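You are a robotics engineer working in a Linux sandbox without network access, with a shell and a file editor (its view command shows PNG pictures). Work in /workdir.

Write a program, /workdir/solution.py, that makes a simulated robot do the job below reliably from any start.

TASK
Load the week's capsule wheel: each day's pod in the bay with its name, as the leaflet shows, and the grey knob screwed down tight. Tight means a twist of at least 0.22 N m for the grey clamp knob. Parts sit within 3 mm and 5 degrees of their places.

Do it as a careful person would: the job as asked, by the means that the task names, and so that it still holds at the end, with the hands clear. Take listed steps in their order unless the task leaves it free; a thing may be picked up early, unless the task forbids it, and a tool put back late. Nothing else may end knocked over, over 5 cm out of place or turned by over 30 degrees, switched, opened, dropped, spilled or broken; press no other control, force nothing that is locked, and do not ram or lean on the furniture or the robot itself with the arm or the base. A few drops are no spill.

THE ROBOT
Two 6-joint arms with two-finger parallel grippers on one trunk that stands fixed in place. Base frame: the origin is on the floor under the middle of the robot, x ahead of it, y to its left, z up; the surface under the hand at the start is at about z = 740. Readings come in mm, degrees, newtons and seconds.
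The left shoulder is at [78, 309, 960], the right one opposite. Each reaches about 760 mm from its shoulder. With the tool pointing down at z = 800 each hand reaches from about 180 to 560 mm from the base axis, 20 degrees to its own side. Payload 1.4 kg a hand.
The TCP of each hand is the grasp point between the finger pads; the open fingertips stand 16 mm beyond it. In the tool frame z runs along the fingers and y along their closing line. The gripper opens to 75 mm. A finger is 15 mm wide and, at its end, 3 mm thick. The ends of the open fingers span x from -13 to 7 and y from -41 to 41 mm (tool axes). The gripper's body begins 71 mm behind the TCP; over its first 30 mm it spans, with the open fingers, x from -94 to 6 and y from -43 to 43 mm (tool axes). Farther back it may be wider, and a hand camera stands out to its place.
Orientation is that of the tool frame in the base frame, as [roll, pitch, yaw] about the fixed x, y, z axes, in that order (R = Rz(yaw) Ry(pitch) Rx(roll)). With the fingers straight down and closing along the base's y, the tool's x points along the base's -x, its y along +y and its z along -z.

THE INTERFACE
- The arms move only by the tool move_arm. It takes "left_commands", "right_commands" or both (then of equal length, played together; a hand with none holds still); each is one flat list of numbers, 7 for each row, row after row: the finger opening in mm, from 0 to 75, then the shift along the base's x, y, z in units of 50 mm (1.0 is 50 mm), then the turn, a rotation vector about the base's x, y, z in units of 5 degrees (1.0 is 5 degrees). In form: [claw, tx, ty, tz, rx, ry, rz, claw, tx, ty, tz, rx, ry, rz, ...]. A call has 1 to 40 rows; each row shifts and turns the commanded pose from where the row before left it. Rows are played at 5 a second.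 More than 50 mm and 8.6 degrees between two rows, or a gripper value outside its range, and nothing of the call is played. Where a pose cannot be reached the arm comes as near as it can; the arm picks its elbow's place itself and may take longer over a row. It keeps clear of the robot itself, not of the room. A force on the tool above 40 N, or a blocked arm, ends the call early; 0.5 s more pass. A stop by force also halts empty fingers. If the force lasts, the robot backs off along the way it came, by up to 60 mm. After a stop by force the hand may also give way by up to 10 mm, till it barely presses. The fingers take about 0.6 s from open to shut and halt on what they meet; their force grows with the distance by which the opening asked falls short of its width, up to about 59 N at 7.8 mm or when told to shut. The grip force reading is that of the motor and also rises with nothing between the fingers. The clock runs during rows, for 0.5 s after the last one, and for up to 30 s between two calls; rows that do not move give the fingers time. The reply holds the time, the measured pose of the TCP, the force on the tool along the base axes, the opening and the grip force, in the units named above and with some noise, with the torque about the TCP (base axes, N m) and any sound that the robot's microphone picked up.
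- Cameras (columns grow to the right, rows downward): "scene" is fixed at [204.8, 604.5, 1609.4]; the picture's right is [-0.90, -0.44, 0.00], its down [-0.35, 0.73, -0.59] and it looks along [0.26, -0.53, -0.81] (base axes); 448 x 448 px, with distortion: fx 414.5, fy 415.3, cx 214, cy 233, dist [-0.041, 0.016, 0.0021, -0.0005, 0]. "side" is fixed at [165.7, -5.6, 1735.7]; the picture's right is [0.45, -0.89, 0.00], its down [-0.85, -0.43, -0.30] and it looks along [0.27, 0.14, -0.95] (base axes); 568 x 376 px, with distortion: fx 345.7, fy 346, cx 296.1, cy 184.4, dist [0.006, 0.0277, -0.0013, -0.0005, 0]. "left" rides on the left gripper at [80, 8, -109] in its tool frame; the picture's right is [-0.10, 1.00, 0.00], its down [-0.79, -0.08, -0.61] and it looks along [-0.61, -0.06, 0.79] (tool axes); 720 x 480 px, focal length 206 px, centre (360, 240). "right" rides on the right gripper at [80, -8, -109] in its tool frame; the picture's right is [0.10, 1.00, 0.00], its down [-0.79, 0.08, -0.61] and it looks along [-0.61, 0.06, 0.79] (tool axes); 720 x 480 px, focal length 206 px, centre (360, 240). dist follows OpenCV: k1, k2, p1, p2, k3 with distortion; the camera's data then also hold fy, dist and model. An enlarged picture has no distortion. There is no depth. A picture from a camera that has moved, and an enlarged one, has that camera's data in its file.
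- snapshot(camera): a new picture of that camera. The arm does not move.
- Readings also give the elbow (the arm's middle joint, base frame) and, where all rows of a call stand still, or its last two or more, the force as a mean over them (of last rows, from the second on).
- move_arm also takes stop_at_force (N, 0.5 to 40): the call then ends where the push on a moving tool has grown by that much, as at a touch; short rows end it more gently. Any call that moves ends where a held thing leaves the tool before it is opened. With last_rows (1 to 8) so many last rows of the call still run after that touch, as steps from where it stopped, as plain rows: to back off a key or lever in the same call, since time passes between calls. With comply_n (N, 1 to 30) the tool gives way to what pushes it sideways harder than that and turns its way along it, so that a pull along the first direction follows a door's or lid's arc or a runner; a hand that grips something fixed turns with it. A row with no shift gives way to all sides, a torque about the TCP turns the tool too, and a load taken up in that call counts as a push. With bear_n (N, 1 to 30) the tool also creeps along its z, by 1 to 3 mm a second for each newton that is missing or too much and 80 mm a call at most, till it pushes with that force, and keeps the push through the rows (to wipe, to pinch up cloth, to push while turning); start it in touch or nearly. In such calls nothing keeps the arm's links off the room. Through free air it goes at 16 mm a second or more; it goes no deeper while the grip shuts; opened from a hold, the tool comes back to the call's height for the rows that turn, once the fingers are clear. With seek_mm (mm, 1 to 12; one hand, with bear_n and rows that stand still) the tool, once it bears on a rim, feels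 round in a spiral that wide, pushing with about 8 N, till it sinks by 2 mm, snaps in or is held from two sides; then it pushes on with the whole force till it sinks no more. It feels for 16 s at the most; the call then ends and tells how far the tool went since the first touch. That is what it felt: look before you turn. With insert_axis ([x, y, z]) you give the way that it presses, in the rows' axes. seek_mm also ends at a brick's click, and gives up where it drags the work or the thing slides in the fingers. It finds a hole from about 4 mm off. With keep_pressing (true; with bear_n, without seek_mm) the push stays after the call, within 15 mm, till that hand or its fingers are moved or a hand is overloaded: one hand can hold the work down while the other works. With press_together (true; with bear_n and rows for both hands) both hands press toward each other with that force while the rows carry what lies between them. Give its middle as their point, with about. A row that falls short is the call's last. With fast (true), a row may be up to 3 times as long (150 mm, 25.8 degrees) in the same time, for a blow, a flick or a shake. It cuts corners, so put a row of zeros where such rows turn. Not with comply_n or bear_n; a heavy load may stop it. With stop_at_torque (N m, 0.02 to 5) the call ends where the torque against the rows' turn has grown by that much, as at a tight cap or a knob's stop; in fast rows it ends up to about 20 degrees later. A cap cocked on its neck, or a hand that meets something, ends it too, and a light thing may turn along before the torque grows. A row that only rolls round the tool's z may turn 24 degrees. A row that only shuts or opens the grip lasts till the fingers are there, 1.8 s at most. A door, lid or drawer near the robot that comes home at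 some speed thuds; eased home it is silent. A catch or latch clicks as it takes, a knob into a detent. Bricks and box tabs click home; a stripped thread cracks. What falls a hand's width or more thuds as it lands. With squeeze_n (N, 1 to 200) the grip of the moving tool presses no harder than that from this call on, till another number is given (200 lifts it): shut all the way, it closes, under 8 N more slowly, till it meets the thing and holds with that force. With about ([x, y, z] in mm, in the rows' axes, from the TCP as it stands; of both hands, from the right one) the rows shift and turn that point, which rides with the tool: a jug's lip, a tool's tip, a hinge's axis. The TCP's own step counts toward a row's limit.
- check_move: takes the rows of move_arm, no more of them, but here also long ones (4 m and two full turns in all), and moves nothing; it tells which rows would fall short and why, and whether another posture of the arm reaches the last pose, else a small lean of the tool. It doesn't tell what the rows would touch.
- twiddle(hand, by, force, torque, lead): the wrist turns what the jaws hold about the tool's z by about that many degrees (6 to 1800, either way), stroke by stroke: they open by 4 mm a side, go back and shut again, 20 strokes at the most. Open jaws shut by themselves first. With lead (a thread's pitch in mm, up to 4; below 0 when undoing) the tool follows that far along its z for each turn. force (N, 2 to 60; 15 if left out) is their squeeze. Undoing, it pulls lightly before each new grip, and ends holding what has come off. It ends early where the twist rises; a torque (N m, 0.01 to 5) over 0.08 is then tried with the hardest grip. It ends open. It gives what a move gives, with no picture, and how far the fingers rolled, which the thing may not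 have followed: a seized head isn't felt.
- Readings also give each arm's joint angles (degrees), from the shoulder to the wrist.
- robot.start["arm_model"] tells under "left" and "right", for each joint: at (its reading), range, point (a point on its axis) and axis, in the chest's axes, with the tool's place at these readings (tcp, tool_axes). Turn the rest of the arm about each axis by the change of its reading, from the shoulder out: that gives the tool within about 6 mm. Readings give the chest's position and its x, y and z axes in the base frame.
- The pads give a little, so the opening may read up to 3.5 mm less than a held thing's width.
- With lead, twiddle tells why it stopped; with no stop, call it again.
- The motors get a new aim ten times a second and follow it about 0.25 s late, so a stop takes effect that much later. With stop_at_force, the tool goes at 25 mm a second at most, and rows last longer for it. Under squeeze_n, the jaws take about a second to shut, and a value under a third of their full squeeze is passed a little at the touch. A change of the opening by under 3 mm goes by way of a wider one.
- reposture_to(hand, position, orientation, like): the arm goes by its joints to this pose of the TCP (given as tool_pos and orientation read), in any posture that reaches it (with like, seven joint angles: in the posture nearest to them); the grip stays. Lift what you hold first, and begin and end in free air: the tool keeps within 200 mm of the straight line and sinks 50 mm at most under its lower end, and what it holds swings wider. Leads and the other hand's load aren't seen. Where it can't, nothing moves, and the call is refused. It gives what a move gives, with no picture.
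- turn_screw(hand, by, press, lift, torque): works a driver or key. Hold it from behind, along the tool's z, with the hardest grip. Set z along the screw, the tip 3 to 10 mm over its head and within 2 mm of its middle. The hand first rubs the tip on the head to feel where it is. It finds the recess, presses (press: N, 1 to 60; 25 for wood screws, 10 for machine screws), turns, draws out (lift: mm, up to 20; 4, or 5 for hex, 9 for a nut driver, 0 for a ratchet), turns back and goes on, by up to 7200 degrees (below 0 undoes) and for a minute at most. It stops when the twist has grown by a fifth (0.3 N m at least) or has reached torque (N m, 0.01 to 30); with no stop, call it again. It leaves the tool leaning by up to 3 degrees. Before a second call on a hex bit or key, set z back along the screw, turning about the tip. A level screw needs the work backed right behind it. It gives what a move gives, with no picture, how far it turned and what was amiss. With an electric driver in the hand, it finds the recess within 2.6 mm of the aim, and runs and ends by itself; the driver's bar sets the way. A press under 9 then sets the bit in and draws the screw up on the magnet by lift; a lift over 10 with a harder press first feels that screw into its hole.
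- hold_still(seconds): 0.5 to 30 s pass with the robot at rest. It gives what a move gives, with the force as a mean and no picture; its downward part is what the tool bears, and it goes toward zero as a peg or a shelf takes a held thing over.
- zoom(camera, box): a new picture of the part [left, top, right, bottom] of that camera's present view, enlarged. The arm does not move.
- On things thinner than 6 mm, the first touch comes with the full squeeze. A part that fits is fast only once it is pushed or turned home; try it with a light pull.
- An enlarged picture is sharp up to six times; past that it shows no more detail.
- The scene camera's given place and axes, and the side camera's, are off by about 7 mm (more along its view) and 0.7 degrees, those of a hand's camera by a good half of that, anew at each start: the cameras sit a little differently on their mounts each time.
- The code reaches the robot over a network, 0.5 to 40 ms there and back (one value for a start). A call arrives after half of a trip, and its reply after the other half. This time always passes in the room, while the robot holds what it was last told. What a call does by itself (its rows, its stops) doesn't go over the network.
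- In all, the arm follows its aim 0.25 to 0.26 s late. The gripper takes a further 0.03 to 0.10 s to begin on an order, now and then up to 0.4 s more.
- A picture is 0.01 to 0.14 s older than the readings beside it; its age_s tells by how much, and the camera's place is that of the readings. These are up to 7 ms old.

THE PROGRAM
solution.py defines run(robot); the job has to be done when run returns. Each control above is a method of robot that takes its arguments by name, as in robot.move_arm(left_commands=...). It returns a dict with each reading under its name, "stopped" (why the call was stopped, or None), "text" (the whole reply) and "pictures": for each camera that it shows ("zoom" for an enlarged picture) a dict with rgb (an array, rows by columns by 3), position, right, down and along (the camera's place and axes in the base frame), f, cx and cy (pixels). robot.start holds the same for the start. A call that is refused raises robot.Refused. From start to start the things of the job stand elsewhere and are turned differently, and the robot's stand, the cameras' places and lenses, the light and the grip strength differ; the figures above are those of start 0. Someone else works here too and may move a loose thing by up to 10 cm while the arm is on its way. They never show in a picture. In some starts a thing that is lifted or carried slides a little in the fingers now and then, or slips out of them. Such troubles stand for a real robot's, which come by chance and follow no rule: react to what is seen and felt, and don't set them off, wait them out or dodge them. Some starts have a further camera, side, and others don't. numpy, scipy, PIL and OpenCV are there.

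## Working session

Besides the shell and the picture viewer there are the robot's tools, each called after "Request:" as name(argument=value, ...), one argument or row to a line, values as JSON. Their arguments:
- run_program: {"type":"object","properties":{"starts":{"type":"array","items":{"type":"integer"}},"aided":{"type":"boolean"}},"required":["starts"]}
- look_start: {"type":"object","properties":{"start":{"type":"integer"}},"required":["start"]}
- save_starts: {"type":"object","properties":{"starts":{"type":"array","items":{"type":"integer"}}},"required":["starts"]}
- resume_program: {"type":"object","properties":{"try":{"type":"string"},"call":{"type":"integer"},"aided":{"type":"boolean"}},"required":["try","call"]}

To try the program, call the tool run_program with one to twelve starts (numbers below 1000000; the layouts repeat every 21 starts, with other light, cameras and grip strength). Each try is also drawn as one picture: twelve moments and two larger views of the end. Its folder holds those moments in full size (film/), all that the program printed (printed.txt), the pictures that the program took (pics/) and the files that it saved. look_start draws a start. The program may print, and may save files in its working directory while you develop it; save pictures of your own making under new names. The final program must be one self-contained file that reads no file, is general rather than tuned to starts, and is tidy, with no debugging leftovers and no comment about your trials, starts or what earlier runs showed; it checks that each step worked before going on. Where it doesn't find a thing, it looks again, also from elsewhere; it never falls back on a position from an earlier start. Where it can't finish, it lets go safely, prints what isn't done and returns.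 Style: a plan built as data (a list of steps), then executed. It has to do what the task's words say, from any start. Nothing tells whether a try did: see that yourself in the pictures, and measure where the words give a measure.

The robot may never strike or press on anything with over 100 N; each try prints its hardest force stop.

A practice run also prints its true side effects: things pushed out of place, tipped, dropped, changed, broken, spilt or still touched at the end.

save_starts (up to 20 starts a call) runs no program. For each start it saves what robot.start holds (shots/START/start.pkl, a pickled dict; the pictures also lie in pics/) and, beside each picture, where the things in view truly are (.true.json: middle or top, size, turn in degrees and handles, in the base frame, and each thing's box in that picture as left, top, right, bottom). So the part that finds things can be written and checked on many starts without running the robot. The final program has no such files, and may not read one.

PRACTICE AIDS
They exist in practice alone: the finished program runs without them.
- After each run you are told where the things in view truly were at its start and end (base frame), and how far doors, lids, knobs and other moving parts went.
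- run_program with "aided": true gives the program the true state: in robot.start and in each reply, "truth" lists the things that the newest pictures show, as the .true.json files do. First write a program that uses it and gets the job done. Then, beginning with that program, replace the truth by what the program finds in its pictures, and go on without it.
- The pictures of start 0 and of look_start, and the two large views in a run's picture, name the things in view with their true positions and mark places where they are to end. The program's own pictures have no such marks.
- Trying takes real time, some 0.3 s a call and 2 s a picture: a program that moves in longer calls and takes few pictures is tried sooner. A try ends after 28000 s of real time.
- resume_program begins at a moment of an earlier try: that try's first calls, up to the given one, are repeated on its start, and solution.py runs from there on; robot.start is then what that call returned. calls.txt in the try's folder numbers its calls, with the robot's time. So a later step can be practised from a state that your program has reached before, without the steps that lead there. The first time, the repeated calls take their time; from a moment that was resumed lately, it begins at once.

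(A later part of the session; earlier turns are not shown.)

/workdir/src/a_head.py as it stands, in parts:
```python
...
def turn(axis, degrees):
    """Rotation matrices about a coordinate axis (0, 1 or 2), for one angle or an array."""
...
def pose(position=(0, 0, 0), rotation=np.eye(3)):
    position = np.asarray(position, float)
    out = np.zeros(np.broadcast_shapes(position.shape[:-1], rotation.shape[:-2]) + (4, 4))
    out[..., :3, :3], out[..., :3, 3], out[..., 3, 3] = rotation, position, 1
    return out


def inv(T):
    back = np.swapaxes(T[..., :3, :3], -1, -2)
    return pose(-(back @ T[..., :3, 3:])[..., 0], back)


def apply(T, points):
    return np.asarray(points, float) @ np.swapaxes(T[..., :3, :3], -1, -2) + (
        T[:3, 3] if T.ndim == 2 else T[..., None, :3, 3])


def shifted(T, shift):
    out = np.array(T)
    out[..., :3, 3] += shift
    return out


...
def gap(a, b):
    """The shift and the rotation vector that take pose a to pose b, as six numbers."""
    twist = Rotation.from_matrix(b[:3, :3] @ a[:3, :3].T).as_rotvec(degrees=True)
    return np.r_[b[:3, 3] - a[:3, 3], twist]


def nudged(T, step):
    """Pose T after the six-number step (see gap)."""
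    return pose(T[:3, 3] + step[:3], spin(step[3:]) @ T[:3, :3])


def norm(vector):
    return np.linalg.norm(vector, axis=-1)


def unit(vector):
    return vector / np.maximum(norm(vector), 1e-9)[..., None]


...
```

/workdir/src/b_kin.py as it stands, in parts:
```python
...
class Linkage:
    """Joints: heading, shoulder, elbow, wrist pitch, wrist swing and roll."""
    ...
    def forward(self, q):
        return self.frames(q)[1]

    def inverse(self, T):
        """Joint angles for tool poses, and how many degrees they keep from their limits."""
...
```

```bash
cd /workdir; cat > exp/base0.py <<'E'
import pickle,time
np.set_printoptions(precision=2,suppress=True,linewidth=160)
DOWN=np.diag([-1.,1,-1])
class X:
    def __init__(s,robot):
        s.robot=robot; s.log=[]; s.last=robot.start
        s.L={h:Linkage(robot.start['arm_model'][h],np.array(robot.start['chest position'])) for h in('left','right')}
        s.aim={h:s.read(h) for h in s.L}; s.claw={h:75 for h in s.L}
    def read(s,h):
        r=s.last
        return pose(r[h+'_tool_pos'],Rotation.from_euler('xyz',r[h+'_orientation'],degrees=True).as_matrix())
    def go(s,h,T,g=None,hold=1,joint=False,mm=40,**k):
        if g is not None: s.claw[h]=g
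        g=s.claw[h]; A=s.aim[h]; L=s.L[h]
        q1,room=L.inverse(T)
        if room<0: print('unreachable',room,q1); return None
        for n in range(1,120):
            if joint:
                q0=L.inverse(A)[0]; P=[A]+list(L.forward(np.linspace(q0,q1,n+1)[1:]))
            else:
                d=gap(A,T); P=[nudged(A,d*i/n) for i in range(n+1)]
            D=np.array([gap(a,b) for a,b in zip(P,P[1:])])
            if norm(D[:,:3]).max()<=mm and norm(D[:,3:]).max()<8.3: break
        D=np.r_[D,np.zeros((hold,6))]
        rows=np.c_[np.full(len(D),g),D[:,:3]/50,D[:,3:]/5]
        for i in range(0,len(rows),40):
            s.last=s.robot.move_arm(**{h+'_commands':rows[i:i+40].ravel().tolist()},**k)
        s.aim[h]=T
        if s.last['stopped']: print('STOP',s.last['stopped']); s.aim[h]=s.read(h)
        return s.last
    def zoom(s,cam,box,tag=''):
        p=(s.robot.zoom(camera=cam,box=[float(b) for b in box])['pictures']['zoom'] if box is not None else s.robot.snapshot(camera=cam)['pictures'][cam])
        s.log.append(dict(cam=cam,tag=tag,pic=dict(p),read={h:s.read(h) for h in s.L},aim=dict(s.aim),r={k:v for k,v in s.last.items() if k!='pictures'}))
        return p
    def box(s,cam,P,rad):
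        p=s.robot.start['pictures'][cam]
        C=pose(p['position'],np.c_[p['right'],p['down'],p['along']])
        if cam in s.L:
            r=s.robot.start; T0=pose(r[cam+'_tool_pos'],Rotation.from_euler('xyz',r[cam+'_orientation'],degrees=True).as_matrix())
            C=s.read(cam)@inv(T0)@C
        q=apply(inv(C),P); u=q[:2]/q[2]*p['f']+[p['cx'],p['cy']]; r=rad/q[2]*p['f']; H,W=p['rgb'].shape[:2]
        a=W/H
        return [max(0,u[0]-r*a),max(0,u[1]-r),min(W,u[0]+r*a),min(H,u[1]+r)]
    def save(s): pickle.dump(s.log,open('log.pkl','wb'))
def truth(r,name):
    return next((t for t in r.get('truth',[]) if name in t['name']),None)
E
cat > exp/e1.py <<'E'
def run(robot):
    x=X(robot); W=np.array([550,210,770.])
    x.go('right',pose([230,-400,1000],turn(2,-20)@DOWN),joint=True)
    # gripper shape
    c=robot.start['pictures']['scene']; P=np.array([520,150,950.]); v=unit(P-c['position'])
    z=unit(np.cross(v,[0,0,1]))
    for tag,R,g in (('y',np.c_[np.cross(v,z),v,z],0),('y',np.c_[np.cross(-v,z),-v,z],0),('x',np.c_[v,np.cross(z,v),z],40),('x',np.c_[-v,np.cross(z,-v),z],40)):
        if x.go('left',pose(P,R),g,hold=3,joint=True):
            x.zoom('scene',x.box('scene',P-z*25,60),'grip'+tag)
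            x.zoom('scene',x.box('scene',P-z*90-R[:,0]*20,170),'gripw'+tag)
    x.go('left',pose([450,220,950],DOWN),75,joint=True)
    rng=np.random.default_rng(1)
    yaws=list(np.linspace(-110,100,9))+list(np.linspace(100,-110,9))
    for yaw in yaws:
        for _ in range(100):
            R=turn(2,yaw)@turn(1,rng.uniform(-25,25))@turn(0,rng.uniform(-12,12))@DOWN
            T=pose(W+[rng.uniform(-50,40),rng.uniform(-40,40),rng.uniform(90,140)],R)
            T=shifted(T,unit(R[:,0]*[1,1,0])*25)
            if x.L['left'].inverse(T)[1]>5: break
        x.go('left',T,joint=True)
        x.zoom('left',x.box('left',W,125),'wheel')
    x.save()
E
cat src/a_head.py src/b_kin.py exp/base0.py exp/e1.py > solution.py
```

```text
(no output)
```

Request:
run_program(
  starts=[9,30,51],
)

```text
start 9: the program ran to its end; ended at 44 s after 44 calls; force stops 0; side effects: none; picture: runs/006_start9/film.png
truly, at the start (base frame, mm): red monday pod middle [409.0, 38.0, 754.0], turned -114.0 degrees; orange tuesday pod middle [439.0, 550.0, 754.0], turned -168.0 degrees; yellow wednesday pod middle [615.0, -140.0, 754.0], turned 24.0 degrees; green thursday pod middle [714.0, 198.0, 766.0], turned -9.0 degrees; blue friday pod middle [538.0, 50.0, 766.0], turned 21.0 degrees; purple saturday pod middle [404.0, 374.0, 754.0], turned -14.0 degrees; pink sunday pod middle [498.0, -81.0, 766.0], turned 175.0 degrees; grey clamp knob middle [590.0, 492.0, 763.0], turned -128.0 degrees; pod wheel middle [550.0, 210.0, 780.0], turned -90.0 degrees
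truly, at the end (base frame, mm): red monday pod middle [409.0, 38.0, 754.0], turned -114.0 degrees; orange tuesday pod middle [439.0, 550.0, 754.0], turned -168.0 degrees; yellow wednesday pod middle [615.0, -140.0, 754.0], turned 24.0 degrees; green thursday pod middle [714.0, 198.0, 766.0], turned -9.0 degrees; blue friday pod middle [538.0, 50.0, 766.0], turned 21.0 degrees; purple saturday pod middle [404.0, 374.0, 754.0], turned -14.0 degrees; pink sunday pod middle [498.0, -81.0, 766.0], turned 175.0 degrees; grey clamp knob middle [590.0, 492.0, 763.0], turned -128.0 degrees; pod wheel middle [550.0, 210.0, 780.0], turned -90.0 degrees; dark work board middle [600.0, 210.0, 749.0], turned -90.0 degrees; leaflet middle [881.0, 228.0, 873.0], turned -89.0 degrees; cloth tray middle [325.0, -625.0, 762.0], turned -90.0 degrees; divider middle [565.0, -400.0, 774.0], turned 0.0 degrees; slotted block middle [565.0, -400.0, 750.0], turned 0.0 degrees
unreachable -18.687634270850822 [-25.15  39.72 140.43 -90.15 -10.41 136.69]
unreachable -15.312365729149178 [ -14.02   38.91  141.8   -90.71    0.72 -133.31]

start 30: the program ran to its end; ended at 44 s after 44 calls; force stops 0; side effects: none; picture: runs/006_start30/film.png
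truly, at the start (base frame, mm): red monday pod middle [409.0, 38.0, 754.0], turned -114.0 degrees; orange tuesday pod middle [440.0, 550.0, 754.0], turned -168.0 degrees; yellow wednesday pod middle [615.0, -140.0, 754.0], turned 24.0 degrees; green thursday pod middle [714.0, 198.0, 766.0], turned -9.0 degrees; blue friday pod middle [538.0, 50.0, 766.0], turned 21.0 degrees; purple saturday pod middle [404.0, 374.0, 754.0], turned -14.0 degrees; pink sunday pod middle [498.0, -81.0, 766.0], turned 175.0 degrees; grey clamp knob middle [590.0, 492.0, 763.0], turned -128.0 degrees
truly, at the end (base frame, mm): red monday pod middle [409.0, 38.0, 754.0], turned -114.0 degrees; orange tuesday pod middle [440.0, 550.0, 754.0], turned -168.0 degrees; yellow wednesday pod middle [615.0, -140.0, 754.0], turned 24.0 degrees; green thursday pod middle [714.0, 198.0, 766.0], turned -9.0 degrees; blue friday pod middle [538.0, 50.0, 766.0], turned 21.0 degrees; purple saturday pod middle [404.0, 374.0, 754.0], turned -14.0 degrees; pink sunday pod middle [498.0, -81.0, 766.0], turned 175.0 degrees; grey clamp knob middle [590.0, 492.0, 763.0], turned -128.0 degrees; pod wheel middle [550.0, 210.0, 780.0], turned -90.0 degrees; dark work board middle [600.0, 210.0, 749.0], turned -90.0 degrees; leaflet middle [881.0, 228.0, 873.0], turned -89.0 degrees; cloth tray middle [325.0, -625.0, 762.0], turned -90.0 degrees; divider middle [565.0, -400.0, 774.0], turned 0.0 degrees; slotted block middle [565.0, -400.0, 750.0], turned 0.0 degrees
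unreachable -11.240155619984534 [-21.16  38.08 142.22 -90.31   2.75 129.24]
unreachable -22.759844380015494 [ -10.17   40.31  139.78  -90.08   13.73 -140.76]

start 51: the program ran to its end; ended at 35 s after 38 calls; force stops 0; side effects: none; picture: runs/006_start51/film.png
truly, at the start (base frame, mm): red monday pod middle [409.0, 38.0, 754.0], turned -114.0 degrees; orange tuesday pod middle [439.0, 550.0, 754.0], turned -168.0 degrees; yellow wednesday pod middle [615.0, -140.0, 754.0], turned 24.0 degrees; green thursday pod middle [714.0, 198.0, 766.0], turned -9.0 degrees; blue friday pod middle [538.0, 50.0, 766.0], turned 21.0 degrees; purple saturday pod middle [404.0, 374.0, 754.0], turned -14.0 degrees; pink sunday pod middle [498.0, -81.0, 766.0], turned 175.0 degrees; grey clamp knob middle [590.0, 492.0, 763.0], turned -128.0 degrees; divider middle [565.0, -400.0, 774.0], turned 0.0 degrees; slotted block middle [565.0, -400.0, 750.0], turned 0.0 degrees; pod wheel middle [550.0, 210.0, 780.0], turned -90.0 degrees
truly, at the end (base frame, mm): red monday pod middle [409.0, 38.0, 754.0], turned -114.0 degrees; orange tuesday pod middle [439.0, 550.0, 754.0], turned -168.0 degrees; yellow wednesday pod middle [615.0, -140.0, 754.0], turned 24.0 degrees; green thursday pod middle [714.0, 198.0, 766.0], turned -9.0 degrees; blue friday pod middle [538.0, 50.0, 766.0], turned 21.0 degrees; purple saturday pod middle [404.0, 374.0, 754.0], turned -14.0 degrees; pink sunday pod middle [498.0, -81.0, 766.0], turned 175.0 degrees; grey clamp knob middle [590.0, 492.0, 763.0], turned -128.0 degrees; pod wheel middle [550.0, 210.0, 780.0], turned -90.0 degrees; dark work board middle [600.0, 210.0, 749.0], turned -90.0 degrees; leaflet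 middle [881.0, 228.0, 873.0], turned -89.0 degrees; cloth tray middle [325.0, -625.0, 762.0], turned -90.0 degrees; divider middle [565.0, -400.0, 774.0], turned 0.0 degrees; slotted block middle [565.0, -400.0, 750.0], turned 0.0 degrees
unreachable -246.9462008704867 [ -8.97  88.37  13.76 167.87  37.9  132.14]
unreachable -204.85687788279313 [ -3.97  93.52  13.76 162.72  32.9  -47.86]
unreachable -211.23514197474498 [  -4.22   88.     13.76  168.24   33.15 -137.86]
unreachable -240.8881290979327 [ -8.75  93.59  13.76 162.65  37.68  42.14]
```

```bash
cd /workdir; ls runs
```

```text
002_start1
004_start9
005_start9
006_start30
006_start51
006_start9
```

```bash
cd /workdir; cat > dv.py <<'E'
import pickle,sys,os,glob,json
def src(*names):
    return ''.join(open(f).read() for n in names for f in sorted(glob.glob(f'/workdir/src/{n}_*.py')))
import numpy as np, cv2
np.set_printoptions(precision=2,suppress=True,linewidth=170)
def tile(ims,out,cols=3,h=None):
    if h: ims=[cv2.resize(i,(int(i.shape[1]*h/i.shape[0]),h),interpolation=cv2.INTER_AREA if h<i.shape[0] else cv2.INTER_CUBIC) for i in ims]
    H=max(i.shape[0] for i in ims);W=max(i.shape[1] for i in ims)
    M=np.zeros(((len(ims)+cols-1)//cols*H,min(cols,len(ims))*W,3),np.uint8)
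    for k,i in enumerate(ims): M[k//cols*H:k//cols*H+i.shape[0],k%cols*W:k%cols*W+i.shape[1]]=i
    cv2.imwrite(out,M[:,:,::-1])
def load(run): return pickle.load(open(f'/workdir/runs/{run}/log.pkl','rb'))
E
python3 - <<'E'
from dv import *
exec(src('a','b'))
L=load('006_start9')
ims=[]
for e in L[:4]:
    p=e['pic']; C=pose(p['position'],np.c_[p['right'],p['down'],p['along']]); T=e['read']['left']
    im=np.clip((p['rgb']/255.)**0.6*255,0,255).astype(np.uint8)
    im=cv2.resize(im,None,fx=1.6,fy=1.6,interpolation=cv2.INTER_CUBIC)
    def pr(P):
        q=apply(inv(C)@T,P); return tuple(int(v*1.6) for v in q[:2]/q[2]*p['f']+[p['cx'],p['cy']])
    for a in range(-60,41,10):
        for z in range(-80,21,10):
            cv2.circle(im,pr([a,0,z] if e['tag'][-1]=='y' else [0,a,z]),3 if a==0 and z==0 else 1,(255,0,0),-1)
    ims.append(im); print(e['tag'])
tile(ims,'v/a.png',2)
E
```

```text
gripy
gripwy
gripx
gripwx
```

View /workdir/v/a.png

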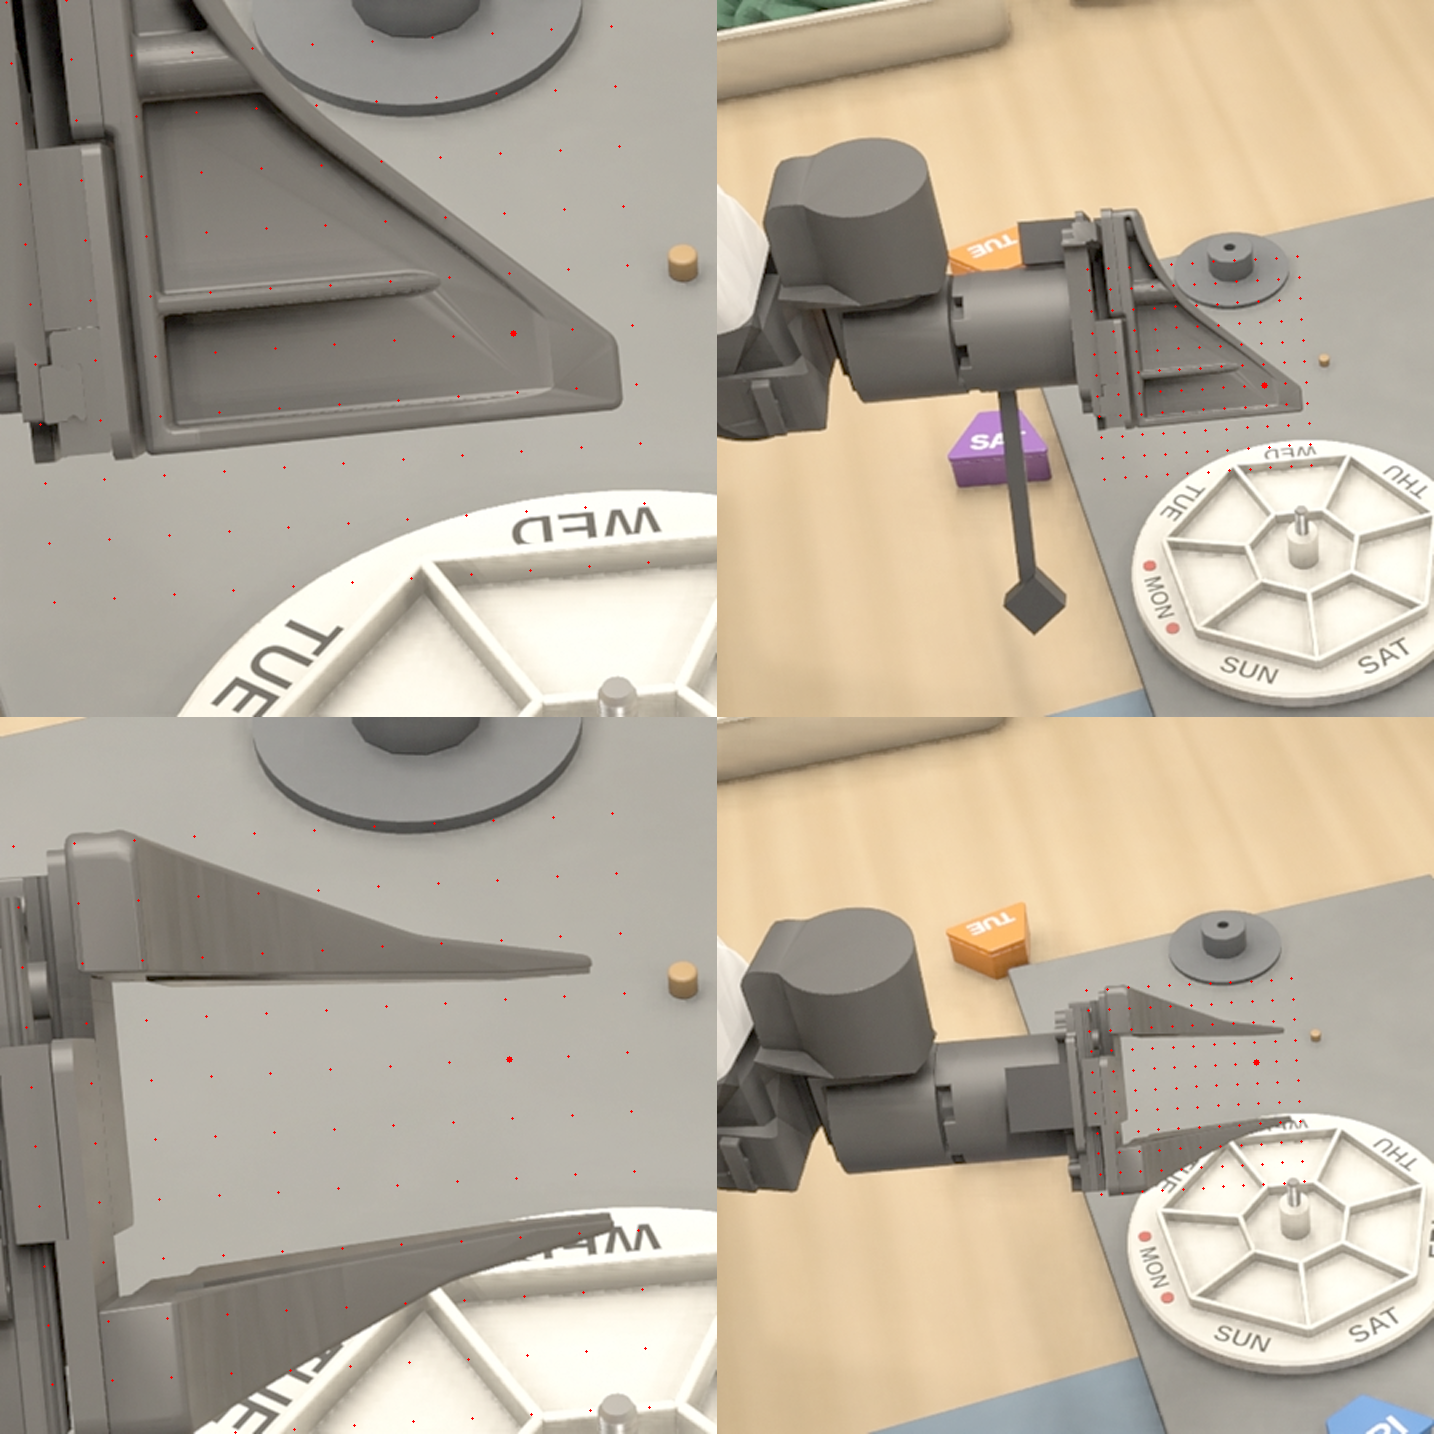

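```bash
cd /workdir; python3 - <<'E'
from dv import *
ims=[]
for r,idx in (('006_start9',(4,9)),('006_start30',(6,12)),('006_start51',(3,14))):
    L=load(r); ims+=[L[i]['pic']['rgb'] for i in idx]
tile(ims,'v/a.png',2)
E
```

```text
(no output)
```

View /workdir/v/a.png

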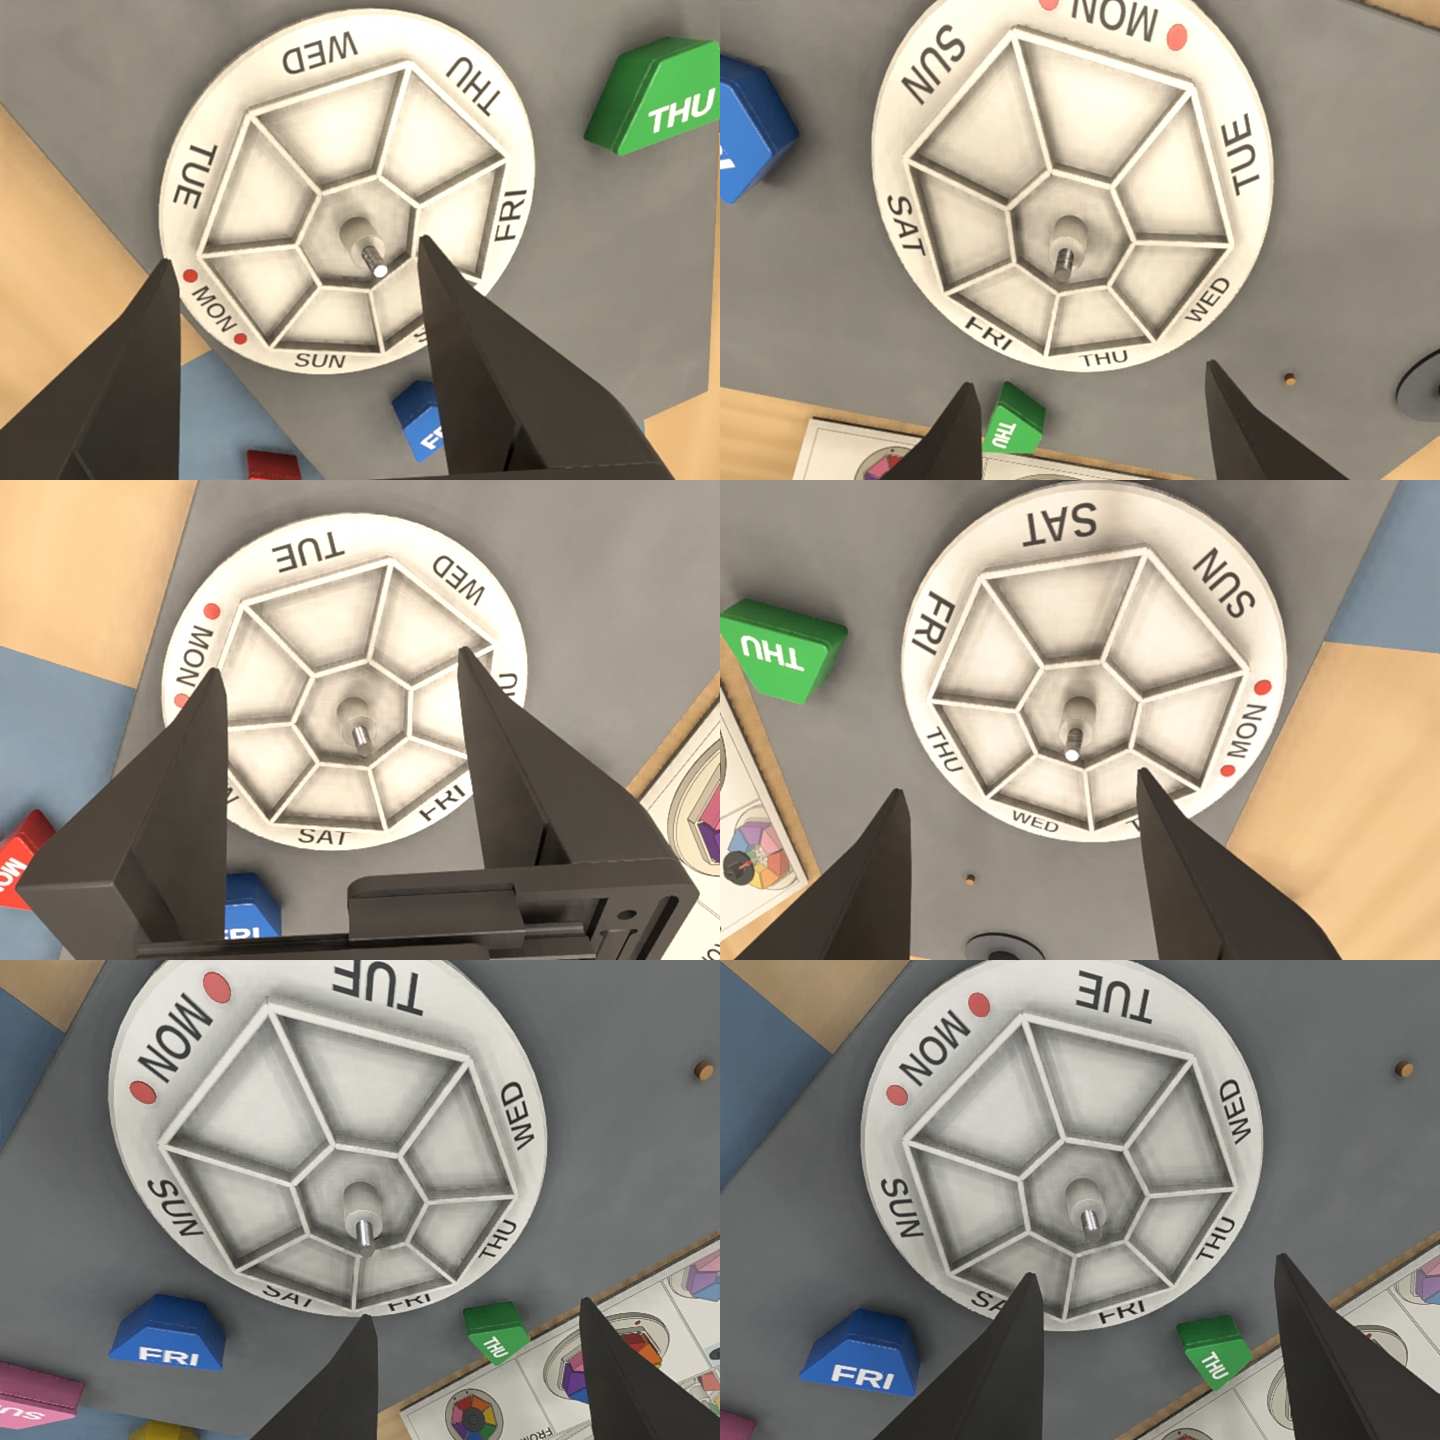

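```bash
cd /workdir; cat > src/c_solid.py <<'E'
# ---------------------------------------------------------------- convex solids

class Solid:
    """A convex body, given by its corners and the planes of its faces."""

    def __init__(self, corners, planes=None):
        self.corners = np.asarray(corners, float)
        if planes is None:
            planes = np.unique(ConvexHull(self.corners).equations.round(5), axis=0)
        self.planes = planes

    def moved(self, T):
        return Solid(apply(T, self.corners), self.planes @ inv(T))

    def distance(self, points):
        """How far points lie outside the body (a lower bound); below zero inside it."""
        return (points @ self.planes[:, :3].T + self.planes[:, 3]).max(-1)

    def hides(self, eye, points, margin=0.0):
        """Whether the body, grown by the margin, lies between the eye and each point."""
        height = self.planes[:, :3] @ eye + self.planes[:, 3] - margin
        rate = (points - eye) @ self.planes[:, :3].T
        crossing = -height / np.where(np.abs(rate) < 1e-9, 1e-9, rate)
        enter = np.where(rate < 0, crossing, 0).max(-1)
        return enter < np.minimum(np.where(rate >= 0, crossing, 1).min(-1), 1)


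def ring(radius, z, count, phase=0.0):
    angle = np.radians(phase + 360 * np.arange(count) / count)
    return np.c_[radius * np.cos(angle), radius * np.sin(angle), np.full(count, float(z))]


def cylinder(radius, low, high, count=16):
    return Solid(np.r_[ring(radius, low, count), ring(radius, high, count)])


def box(low, high):
    return Solid(list(itertools.product(*zip(low, high))))


def along(start, end, spacing, inset=0.0):
    """Evenly spaced points on a segment, kept the inset away from its ends."""
    length = norm(end - start)
    steps = np.linspace(inset, length - inset, max(2, int((length - 2 * inset) / spacing) + 1))
    return start + steps[:, None] * (end - start) / length


E
cat > src/e_track.py <<'E'
# ---------------------------------------------------------------- pictures and edge fitting

class View:
    """One picture as a pinhole view; its camera's stated pose is only roughly right."""

    def __init__(self, picture):
        rgb, self.focal = np.asarray(picture["rgb"], np.uint8), float(picture["f"])
        self.centre = np.array([picture["cx"], picture["cy"]]) - 0.5
        if picture.get("dist") is not None:
            lens = np.array([[self.focal, 0, self.centre[0]], [0, self.focal, self.centre[1]], [0, 0, 1]])
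            rgb = cv2.undistort(rgb, lens, np.asarray(picture["dist"], float))
        self.rgb = rgb.astype(np.float32)
        self.size = np.array(rgb.shape[1::-1])
        axes = np.column_stack([picture["right"], picture["down"], picture["along"]])
        self.stated = pose(picture["position"], Rotation.from_matrix(axes).as_matrix())

    def pixels(self, points):
        return points[..., :2] / np.maximum(points[..., 2:], 1e-3) * self.focal + self.centre

    def rays(self, pixels):
        flat = (np.asarray(pixels, float) - self.centre) / self.focal
        return unit(np.concatenate([flat, np.ones_like(flat[..., :1])], -1))

    def shows(self, points, border=3):
        pixels = self.pixels(points)
        return (points[..., 2] > 5) & ((pixels > border) & (pixels < self.size - 1 - border)).all(-1)

    def colours(self, pixels):
        spots = pixels.astype(np.float32).reshape(len(pixels), -1, 2)
        found = cv2.remap(self.rgb, spots, None, cv2.INTER_LINEAR, borderMode=cv2.BORDER_REPLICATE)
        return found.reshape(pixels.shape[:-1] + (3,))


class Edges:
    """Sample points on a thing's edges, each with its direction, the side that faces away
    from the face it bounds, and the kind of contrast to expect there."""

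    def __init__(self, points, tangents, outwards, kinds):
        self.points = points
        self.tangents = np.broadcast_to(tangents, points.shape)
        self.outwards = np.broadcast_to(outwards, points.shape)
        self.kinds = np.broadcast_to(kinds, len(points))

    def __getitem__(self, keep):
        return Edges(self.points[keep], self.tangents[keep], self.outwards[keep], self.kinds[keep])

    @staticmethod
    def join(parts):
        return Edges(*(np.concatenate([getattr(part, name) for part in parts])
                       for name in ("points", "tangents", "outwards", "kinds")))

    def seen(self, view, T, blockers):
        """Those that the view shows, with the thing at T and the blockers in the camera's frame."""
        points = apply(T, self.points)
        keep = view.shows(points)
        for solid, margin in blockers:
            keep &= ~solid.hides(np.zeros(3), points, margin)
        return self[keep]

    def project(self, view, T):
        """Pixels, outward normals in the picture, and pixels per mm."""
        points = apply(T, self.points)
        pixels = view.pixels(points)
        tangents = unit(view.pixels(apply(T, self.points + 0.2 * self.tangents)) - pixels)
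        normals = tangents[:, ::-1] * [1, -1]
        outwards = view.pixels(apply(T, self.points + 0.2 * self.outwards)) - pixels
        normals *= np.where((normals * outwards).sum(-1) < 0, -1, 1)[:, None]
        return pixels, normals, view.focal / points[:, 2]


DARKER, LIGHTER, EITHER, OUTLINE = range(4)


def edge_strength(view, edges, T, reach, blur):
    """Each sample's evidence of an edge, at steps of pixels along its normal."""
    pixels, normals, scale = edges.project(view, T)
    scale = np.median(scale)
    blur = max(1.0, blur * scale)
    pitch = max(0.5, blur / 2)
    count = int(np.ceil(max(reach * scale, 2.5) / pitch))
    steps = pitch * np.arange(-count - 5, count + 6)
    sideways = np.linspace(-1, 1, 5) * max(1.5, 0.8 * scale)
    spots = (pixels[:, None, None] + steps[:, None, None] * normals[:, None, None]
             + sideways[:, None] * (normals[:, ::-1] * [1, -1])[:, None, None])
    colours = view.colours(spots).mean(2)
    light = colours.mean(-1)
    slope = gaussian_filter1d(light, blur / pitch, axis=1, order=1) / (
        gaussian_filter1d(light, blur / pitch, axis=1) + 25)
    chroma = colours / (light[..., None] + 15)
    vivid = norm(gaussian_filter1d(chroma, blur / pitch, axis=1, order=1))
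    strength = np.choose(edges.kinds[:, None], [-slope, slope, np.abs(slope), vivid + 0.3 * np.abs(slope)])
    return pixels, normals, steps[4:-4], strength[:, 4:-4] * 2.5 * blur / pitch


def match_edges(view, edges, T, reach, blur):
    """Where the picture shows each sample's edge, with a weight from 0 to 1."""
    pixels, normals, steps, strength = edge_strength(view, edges, T, reach, blur)
    inner = strength[:, 1:-1]
    peaks = np.where((inner >= strength[:, :-2]) & (inner > strength[:, 2:]), inner, 0)
    weights = peaks / (peaks + 0.1) * (peaks > 0.025) if True else 0
    best = (np.sqrt(np.maximum(peaks, 0)) * np.exp(-0.7 * (steps[1:-1] / steps[-1]) ** 2)).argmax(1)
    rows = np.arange(len(best))
    before, at, after = (strength[rows, best + i] for i in range(3))
    between = np.clip(0.5 * (before - after) / np.minimum(before - 2 * at + after, -1e-9), -1, 1)
    offsets = steps[best + 1] + between * (steps[1] - steps[0])
    return pixels + offsets[:, None] * normals, normals, weights[rows, best]


class Fit:
    """A thing's fitted pose in the camera's frame, the share of its edges that agree with it,
    and the covariance of the pose's error (a step in the thing's own axes)."""

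    def __init__(self, T, share=0.0, count=0, covariance=None):
        self.pose, self.share, self.count, self.covariance = T, share, count, covariance


def fit_edges(view, guess, edges_of, blockers, spread, reaches):
    """Refine a pose until the thing's edges lie on the picture's. The spread (six numbers, in
    the thing's own axes) tells how far the guess may be off; each reach is one round's search."""
    T, prior = guess, np.diag(1 / np.square(np.asarray(spread, float)))
    for reach in reaches:
        edges = edges_of(inv(T)[:3, 3]).seen(view, T, blockers)
        if len(edges.points) < 12:
            return Fit(guess)
        found, normals, weights = match_edges(view, edges, T, reach, reach / 8)
        for tolerance in (reach, reach / 2, reach / 3, reach / 4):
            points = apply(T, edges.points)
            scale = view.focal / points[:, 2]
            misses = ((found - view.pixels(points)) * normals).sum(-1)
            pull = np.c_[normals, -(normals * points[:, :2]).sum(-1) / points[:, 2]] * scale[:, None]
            pull = pull @ T[:3, :3]
            jacobian = np.c_[pull, np.radians(np.cross(edges.points, pull))]
            trust = weights / (1 + (misses / np.maximum(tolerance * scale, 0.8)) ** 2) ** 2
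            noise = np.maximum(1.5, 0.3 * reach * scale)
            information = jacobian.T @ (jacobian * (trust / noise ** 2)[:, None]) + prior
            drift = gap(np.eye(4), inv(guess) @ T)
            step = np.linalg.solve(information, jacobian.T @ (trust * misses / noise ** 2) - prior @ drift)
            T = T @ nudged(np.eye(4), step)
    agree = (weights > 0) & (np.abs(misses) < np.maximum(0.5 * scale, 1.2))
    return Fit(T, agree.mean(), agree.sum(), np.linalg.inv(information))


def best_shift(view, T, edges, shifts, blur):
    """The pose, among T moved by the shifts (own axes), whose edges best meet the picture's."""
    _, normals, scale = edges.project(view, T)
    sigma = max(1.0, blur * np.median(scale))
    light = np.log(cv2.GaussianBlur(view.rgb.mean(-1), (0, 0), sigma) + 25)
    slopes = np.stack(np.gradient(light)[::-1], -1) * 2.5 * sigma
    pixels = view.pixels(apply(T, edges.points + shifts[:, None])).astype(np.float32)
    slope = (cv2.remap(slopes, pixels, None, cv2.INTER_LINEAR) * normals).sum(-1)
    strength = np.where(edges.kinds == DARKER, -slope, np.where(edges.kinds == LIGHTER, slope, np.abs(slope)))
    return T @ pose(shifts[(strength / (np.abs(strength) + 0.15)).sum(1).argmax()])


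def grid(reach, spacing):
    steps = np.arange(-reach, reach + 1e-6, spacing)
    return np.array([(x, y, 0) for x in steps for y in steps])


E
cat > cal1.py <<'E'
from dv import *
exec(src('a','b','c','e'))
G=dict(ai=30,ao=74,zw=22.5,w=2.4,zr=13.5,zt=15,rt=98.5)
def wheel_edges(eye,G=G):
    parts=[];k=1/np.cos(np.pi/7)
    I,O=ring(G['ai']*k,G['zw'],7),ring(G['ao']*k,G['zw'],7)
    I0,O0=ring(30*k,22,7),ring(74*k,22,7)
    for i in range(7):
        for (a,b),n in (((I[i],I[i-1]),6),((O[i],O[i-1]),15),((I[i],O[i]),10)):
            t=unit(b-a); o=np.cross(t,[0,0,1])
            for s in(1,-1):
                parts.append(Edges(np.linspace(a+4*t,b-4*t,n)+s*o*G['w']/2,t,s*o,DARKER))
    out=ring(1,0,120); tan=np.cross([0,0,1],out)
    v=eye-ring(100,14,120); h=(v*out).sum(-1)
    P=np.where((h>0)[:,None],out*100+[0,0,G.get('zb',0)],np.where((-h>v[:,2])[:,None],out*G['rt']+[0,0,G['zt']],out*100+[0,0,G['zr']]))
    parts.append(Edges(P,tan,out,DARKER))
    return Edges.join(parts)
def finger(s,g):
    return Solid([(x,s*(g/2+y),z) for z,x0,t in((16,-4.5,2.5),(-13,-29,8.5),(-66,-94,26)) for x in(x0,6.5) for y in(0,t)])
def overlay(v,T,E,im=None,col=(255,0,0)):
    im=v.rgb.astype(np.uint8).copy() if im is None else im
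    for u in v.pixels(apply(T,E.points)): cv2.circle(im,tuple(int(round(a*16)) for a in u),10,col,-1,cv2.LINE_AA,4)
    return im
if __name__=='__main__':
    out=[];ims=[]
    for r in('006_start9','006_start30','006_start51'):
        for e in load(r):
            if e['tag']!='wheel':continue
            v=View(e['pic']); T0=inv(v.stated)@pose([550,210,752]); Tt=inv(v.stated)@e['read']['left']
            B=[(finger(s,75).moved(Tt),5) for s in(1,-1)]+[(box([-94,-60,-110],[8,60,-62]).moved(Tt),5)]
            T1=best_shift(v,T0,wheel_edges(inv(T0)[:3,3]).seen(v,T0,B)[::2],grid(24,1.5),1.2)
            f=fit_edges(v,T1,wheel_edges,B,[20,20,20,8,8,8],(8,6,4,3,2,1.5,1.2))
            C=pose([550,210,752])@inv(f.pose); Ttrue=C@Tt
            print(r,round(f.share,2),f.count,gap(e['read']['left'],Ttrue),np.sqrt(np.diag(f.covariance)),np.round(Linkage(**dict(model=pickle.load(open('shots/9/start.pkl','rb'))['arm_model']['left'],chest=np.array([0,0,960]))).inverse(e['read']['left'])[0]))
            out.append((r,e,v,f.pose,B)); ims.append(overlay(v,f.pose,wheel_edges(inv(f.pose)[:3,3]).seen(v,f.pose,B)))
    # joint geometry fit
    keys=['ai','ao','zw','w','zr','zb']; G['zb']=0.
    for it in range(4):
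        H=np.zeros((len(keys),)*2);g=np.zeros(len(keys));new=[]
        for r,e,v,T,B in out:
            T=fit_edges(v,T,wheel_edges,B,[20,20,20,8,8,8],(1.5,1.2)).pose; new.append((r,e,v,T,B))
            eye=inv(T)[:3,3]; E=wheel_edges(eye); P=apply(T,E.points); keep=v.shows(P)
            for s,m in B: keep&=~s.hides(np.zeros(3),P,m)
            E=E[keep]; found,n,w=match_edges(v,E,T,1.5,0.15); u=v.pixels(apply(T,E.points)); m=((found-u)*n).sum(1)
            J=[((v.pixels(apply(T@nudged(np.eye(4),d*.01),E.points))-u)*n).sum(1)*100 for d in np.eye(6)]
            for k in keys:
                G2=dict(G);G2[k]+=.01
                if k=='zr':G2['zt']+=.01
                J.append(((v.pixels(apply(T,wheel_edges(eye,G2)[keep].points))-u)*n).sum(1)*100)
            J=np.array(J).T; w=w/(1+(m/1.0)**2)**2; A=J.T@(J*w[:,None]); b=J.T@(w*m)
            K=A[6:,:6]@np.linalg.inv(A[:6,:6]); H+=A[6:,6:]-K@A[:6,6:]; g+=b[6:]-K@b[:6]
        out=new
        H[2,2]+=1e9
        d=np.linalg.solve(H,g)
        for k,x in zip(keys,d): G[k]+=x
        G['zt']+=d[4]
        print({k:round(float(x),2) for k,x in G.items()})
    tile([ims[i] for i in(0,20,24,40)],'v/a.png',2)
E
python3 cal1.py
```

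```text
006_start9 0.9 417 [ 1.01 -3.7   2.81  1.8  -0.96 -1.59] [0.08 0.15 0.22 0.18 0.16 0.1 ] [ -9.  34.  86.  50.   1. 101.]
006_start9 0.94 437 [ 1.75 -1.43  3.02  1.81 -1.11 -1.41] [0.08 0.11 0.19 0.15 0.19 0.1 ] [-12.  45.  69.  57.   1.  71.]
006_start9 0.93 343 [ 3.01 -1.84  2.5   1.77 -0.94 -1.76] [0.15 0.13 0.27 0.21 0.27 0.11] [-14.  52.  56.  73. -11.  45.]
006_start9 0.9 454 [ 0.57 -2.    2.15  2.25 -0.78 -1.24] [0.09 0.11 0.17 0.14 0.14 0.09] [-7. 42. 70. 46.  0. 23.]
006_start9 0.92 487 [ 0.55 -1.19 -0.26  2.3  -1.09 -1.54] [0.11 0.08 0.19 0.16 0.15 0.1 ] [-4. 50. 51. 68. 12.  1.]
006_start9 0.94 501 [ 0.04  0.44 -0.13  2.24 -0.79 -1.36] [0.11 0.06 0.18 0.15 0.15 0.09] [ -6.  47.  54.  66.   1. -27.]
006_start9 0.9 476 [-0.33 -0.28  1.15  2.18 -0.57 -1.33] [0.08 0.1  0.17 0.14 0.14 0.09] [-13.  62.  29.  79. -15. -60.]
006_start9 0.87 314 [-1.62 -1.6  -1.9   2.21 -1.08 -1.77] [0.14 0.19 0.3  0.23 0.24 0.13] [-10.  48.  64.  61.  10. -85.]
006_start9 0.93 449 [-1.28 -1.21  0.14  2.1  -0.58 -1.52] [0.07 0.13 0.2  0.15 0.17 0.09] [ -11.   48.   56.   69.   -7. -111.]
006_start9 0.92 484 [-1.22 -2.54  0.57  1.93 -0.66 -2.05] [0.07 0.08 0.16 0.15 0.15 0.08] [  -7.   48.   60.   75.   -7. -107.]
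006_start9 0.91 481 [-1.23  0.08  0.76  2.17 -0.58 -1.28] [0.11 0.1  0.19 0.14 0.14 0.09] [-10.  36.  77.  56. -10. -82.]
006_start9 0.89 475 [-0.43  0.04  1.45  2.16 -0.73 -1.24] [0.12 0.09 0.17 0.13 0.13 0.09] [-12.  40.  71.  56. -14. -58.]
006_start9 0.85 395 [-0.03 -0.67  0.02  2.34 -1.18 -1.52] [0.17 0.09 0.21 0.17 0.13 0.11] [-10.  41.  72.  56.   4. -32.]
006_start9 0.84 433 [ 0.41  0.25  1.64  2.13 -1.14 -0.9 ] [0.2  0.08 0.2  0.13 0.13 0.11] [-15.  32.  85.  42.  -3. -10.]
006_start9 0.89 446 [ 1.49 -3.06  2.62  1.9  -0.81 -1.7 ] [0.1  0.09 0.19 0.18 0.15 0.1 ] [-12.  52.  49.  69.  -8.  19.]
006_start9 0.82 397 [ 1.15 -2.64  2.79  2.11 -1.   -1.46] [0.15 0.14 0.25 0.16 0.16 0.11] [-10.  35.  80.  50.  -1.  47.]
006_start9 0.99 315 [ 3.01 -2.92  2.98  1.43 -1.13 -1.73] [0.12 0.12 0.26 0.31 0.31 0.11] [-15.  57.  52.  74. -15.  68.]
006_start9 0.98 417 [ 1.07 -5.08  2.87  1.62 -0.88 -1.85] [0.07 0.09 0.2  0.2  0.19 0.09] [-14.  45.  71.  62. -12.  96.]
006_start30 0.85 392 [ 2.1   1.03 10.83  1.93 -0.88 -1.33] [0.09 0.17 0.25 0.2  0.17 0.12] [ -9.  34.  86.  50.   1. 101.]
006_start30 0.93 436 [ 0.69  3.87  9.91  1.92 -1.08 -1.12] [0.09 0.12 0.21 0.16 0.2  0.1 ] [-12.  45.  69.  57.   1.  72.]
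006_start30 0.92 347 [ 0.8   1.53 10.48  1.68 -1.05 -1.48] [0.16 0.14 0.3  0.23 0.27 0.13] [-14.  52.  56.  73. -11.  44.]
006_start30 0.87 446 [-5.95  1.6   7.01  2.14 -0.64 -0.96] [0.11 0.12 0.19 0.15 0.14 0.11] [-7. 42. 71. 46.  0. 22.]
006_start30 0.87 466 [-5.39  3.18  5.99  2.26 -0.96 -1.1 ] [0.13 0.09 0.21 0.16 0.16 0.11] [-5. 50. 50. 68. 12.  1.]
006_start30 0.93 501 [-6.1  -0.11  6.04  2.08 -0.79 -1.01] [0.12 0.07 0.2  0.16 0.15 0.1 ] [ -6.  47.  54.  66.   2. -27.]
006_start30 0.9 478 [-5.38 -4.98  6.38  2.03 -0.63 -1.07] [0.09 0.12 0.19 0.14 0.14 0.09] [-13.  61.  32.  77. -15. -59.]
006_start30 0.84 310 [-4.35 -4.99  5.44  2.1  -1.07 -1.49] [0.17 0.22 0.36 0.24 0.25 0.13] [-10.  48.  64.  62.  10. -85.]
006_start30 0.91 443 [-2.23 -6.9   6.75  1.98 -0.74 -1.19] [0.08 0.14 0.22 0.16 0.18 0.1 ] [ -11.   48.   56.   69.   -7. -111.]
006_start30 0.9 479 [-0.2  -8.04  6.93  1.81 -0.74 -1.69] [0.07 0.09 0.17 0.16 0.16 0.09] [  -7.   49.   59.   75.   -7. -107.]
006_start30 0.88 471 [-4.33 -5.45  6.54  2.03 -0.67 -1.03] [0.11 0.1  0.2  0.14 0.14 0.1 ] [-10.  36.  77.  56. -11. -82.]
006_start30 0.86 461 [-5.84 -4.45  6.88  1.94 -0.74 -0.96] [0.14 0.1  0.2  0.14 0.13 0.11] [-12.  40.  71.  57. -14. -58.]
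006_start30 0.85 401 [-6.44 -1.15  5.9   2.19 -1.08 -1.26] [0.19 0.1  0.23 0.18 0.14 0.12] [-10.  41.  72.  56.   4. -31.]
006_start30 0.8 418 [-6.5   1.75  6.35  1.98 -1.02 -0.67] [0.22 0.08 0.22 0.14 0.14 0.11] [-15.  33.  85.  43.  -3. -10.]
006_start30 0.91 467 [-4.2  -0.46  9.06  1.81 -0.78 -1.36] [0.11 0.09 0.2  0.18 0.16 0.1 ] [-12.  52.  50.  68.  -8.  19.]
006_start30 0.83 403 [-2.77  3.66  9.25  1.98 -0.96 -0.97] [0.16 0.16 0.27 0.16 0.17 0.11] [-10.  35.  81.  50.  -1.  47.]
006_start30 0.99 323 [ 2.79  0.11 10.82  1.45 -1.15 -1.43] [0.13 0.13 0.28 0.32 0.33 0.12] [-15.  56.  52.  74. -15.  68.]
006_start30 0.97 418 [ 2.64 -1.96 11.24  1.57 -0.9  -1.56] [0.08 0.1  0.21 0.22 0.2  0.1 ] [-14.  45.  70.  62. -12.  96.]
006_start51 0.94 429 [-0.33 -2.52 -0.16  1.72 -0.39 -1.12] [0.08 0.15 0.21 0.19 0.17 0.1 ] [ -9.  34.  86.  50.   1. 101.]
006_start51 0.97 445 [-0.13 -1.33 -1.09  1.44 -0.66 -1.04] [0.09 0.11 0.19 0.15 0.19 0.1 ] [-12.  44.  70.  57.   1.  71.]
006_start51 0.96 355 [ 0.56 -2.   -0.98  1.19 -0.94 -1.18] [0.15 0.12 0.26 0.2  0.26 0.12] [-14.  52.  56.  73. -11.  44.]
006_start51 0.95 479 [-0.2  -4.03 -2.13  1.39 -0.72 -0.97] [0.1  0.11 0.17 0.14 0.14 0.1 ] [-7. 42. 71. 46.  0. 22.]
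006_start51 0.98 514 [-0.37 -4.39 -3.33  1.6  -1.19 -1.09] [0.11 0.08 0.19 0.16 0.15 0.09] [-4. 50. 51. 68. 12.  1.]
006_start51 0.97 515 [ 0.31 -2.33 -3.89  1.55 -1.12 -0.87] [0.11 0.07 0.18 0.16 0.15 0.09] [ -6.  48.  54.  66.   1. -27.]
006_start51 0.92 485 [ 1.56 -2.55 -3.12  1.97 -1.15 -1.03] [0.09 0.11 0.18 0.14 0.15 0.09] [-13.  61.  32.  78. -15. -60.]
006_start51 0.87 279 [ 0.75 -4.84 -5.52  2.51 -1.43 -1.14] [0.16 0.23 0.34 0.32 0.27 0.14] [-10.  48.  64.  62.  10. -84.]
006_start51 0.95 449 [ 1.89 -2.04 -2.95  2.42 -1.14 -0.97] [0.07 0.13 0.2  0.16 0.18 0.1 ] [ -11.   48.   56.   68.   -7. -111.]
006_start51 0.92 478 [ 1.62 -3.07 -3.06  2.36 -1.16 -1.52] [0.07 0.08 0.16 0.15 0.16 0.09] [  -7.   49.   59.   75.   -7. -107.]
006_start51 0.93 492 [ 1.88 -1.81 -2.43  2.21 -1.27 -0.88] [0.1  0.1  0.18 0.14 0.15 0.09] [-10.  36.  76.  56. -11. -82.]
006_start51 0.92 486 [ 1.51 -2.44 -2.    1.89 -1.4  -0.93] [0.12 0.09 0.17 0.14 0.13 0.1 ] [-12.  40.  71.  56. -14. -58.]
006_start51 0.88 399 [ 0.65 -2.58 -3.16  1.79 -1.62 -0.86] [0.17 0.09 0.21 0.17 0.14 0.11] [-11.  41.  72.  56.   4. -32.]
006_start51 0.85 438 [ 0.32 -2.45 -2.13  1.37 -1.37 -0.65] [0.19 0.08 0.2  0.13 0.13 0.11] [-15.  33.  85.  42.  -3. -10.]
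006_start51 0.98 492 [-0.34 -4.72 -1.55  1.14 -0.93 -1.31] [0.1  0.09 0.18 0.18 0.15 0.09] [-12.  52.  50.  68.  -9.  19.]
006_start51 0.89 434 [-0.38 -3.47 -1.4   1.38 -0.73 -1.08] [0.15 0.14 0.24 0.16 0.17 0.11] [-10.  35.  80.  50.  -1.  47.]
006_start51 0.99 306 [ 0.71 -1.02 -0.32  1.06 -0.99 -1.09] [0.12 0.13 0.26 0.34 0.31 0.12] [-15.  56.  52.  74. -15.  68.]
006_start51 0.98 405 [-0.17 -1.32  0.03  1.42 -0.49 -1.08] [0.08 0.11 0.2  0.25 0.2  0.1 ] [-15.  45.  71.  62. -12.  96.]
{'ai': 29.9, 'ao': 73.99, 'zw': 22.5, 'w': 2.73, 'zr': 12.65, 'zt': 14.15, 'rt': 98.5, 'zb': 7.08}
{'ai': 29.88, 'ao': 74.0, 'zw': 22.5, 'w': 2.8, 'zr': 12.52, 'zt': 14.02, 'rt': 98.5, 'zb': 6.87}
{'ai': 29.88, 'ao': 74.0, 'zw': 22.5, 'w': 2.82, 'zr': 12.5, 'zt': 14.0, 'rt': 98.5, 'zb': 6.55}
{'ai': 29.88, 'ao': 74.0, 'zw': 22.5, 'w': 2.82, 'zr': 12.5, 'zt': 14.0, 'rt': 98.5, 'zb': 6.11}
```

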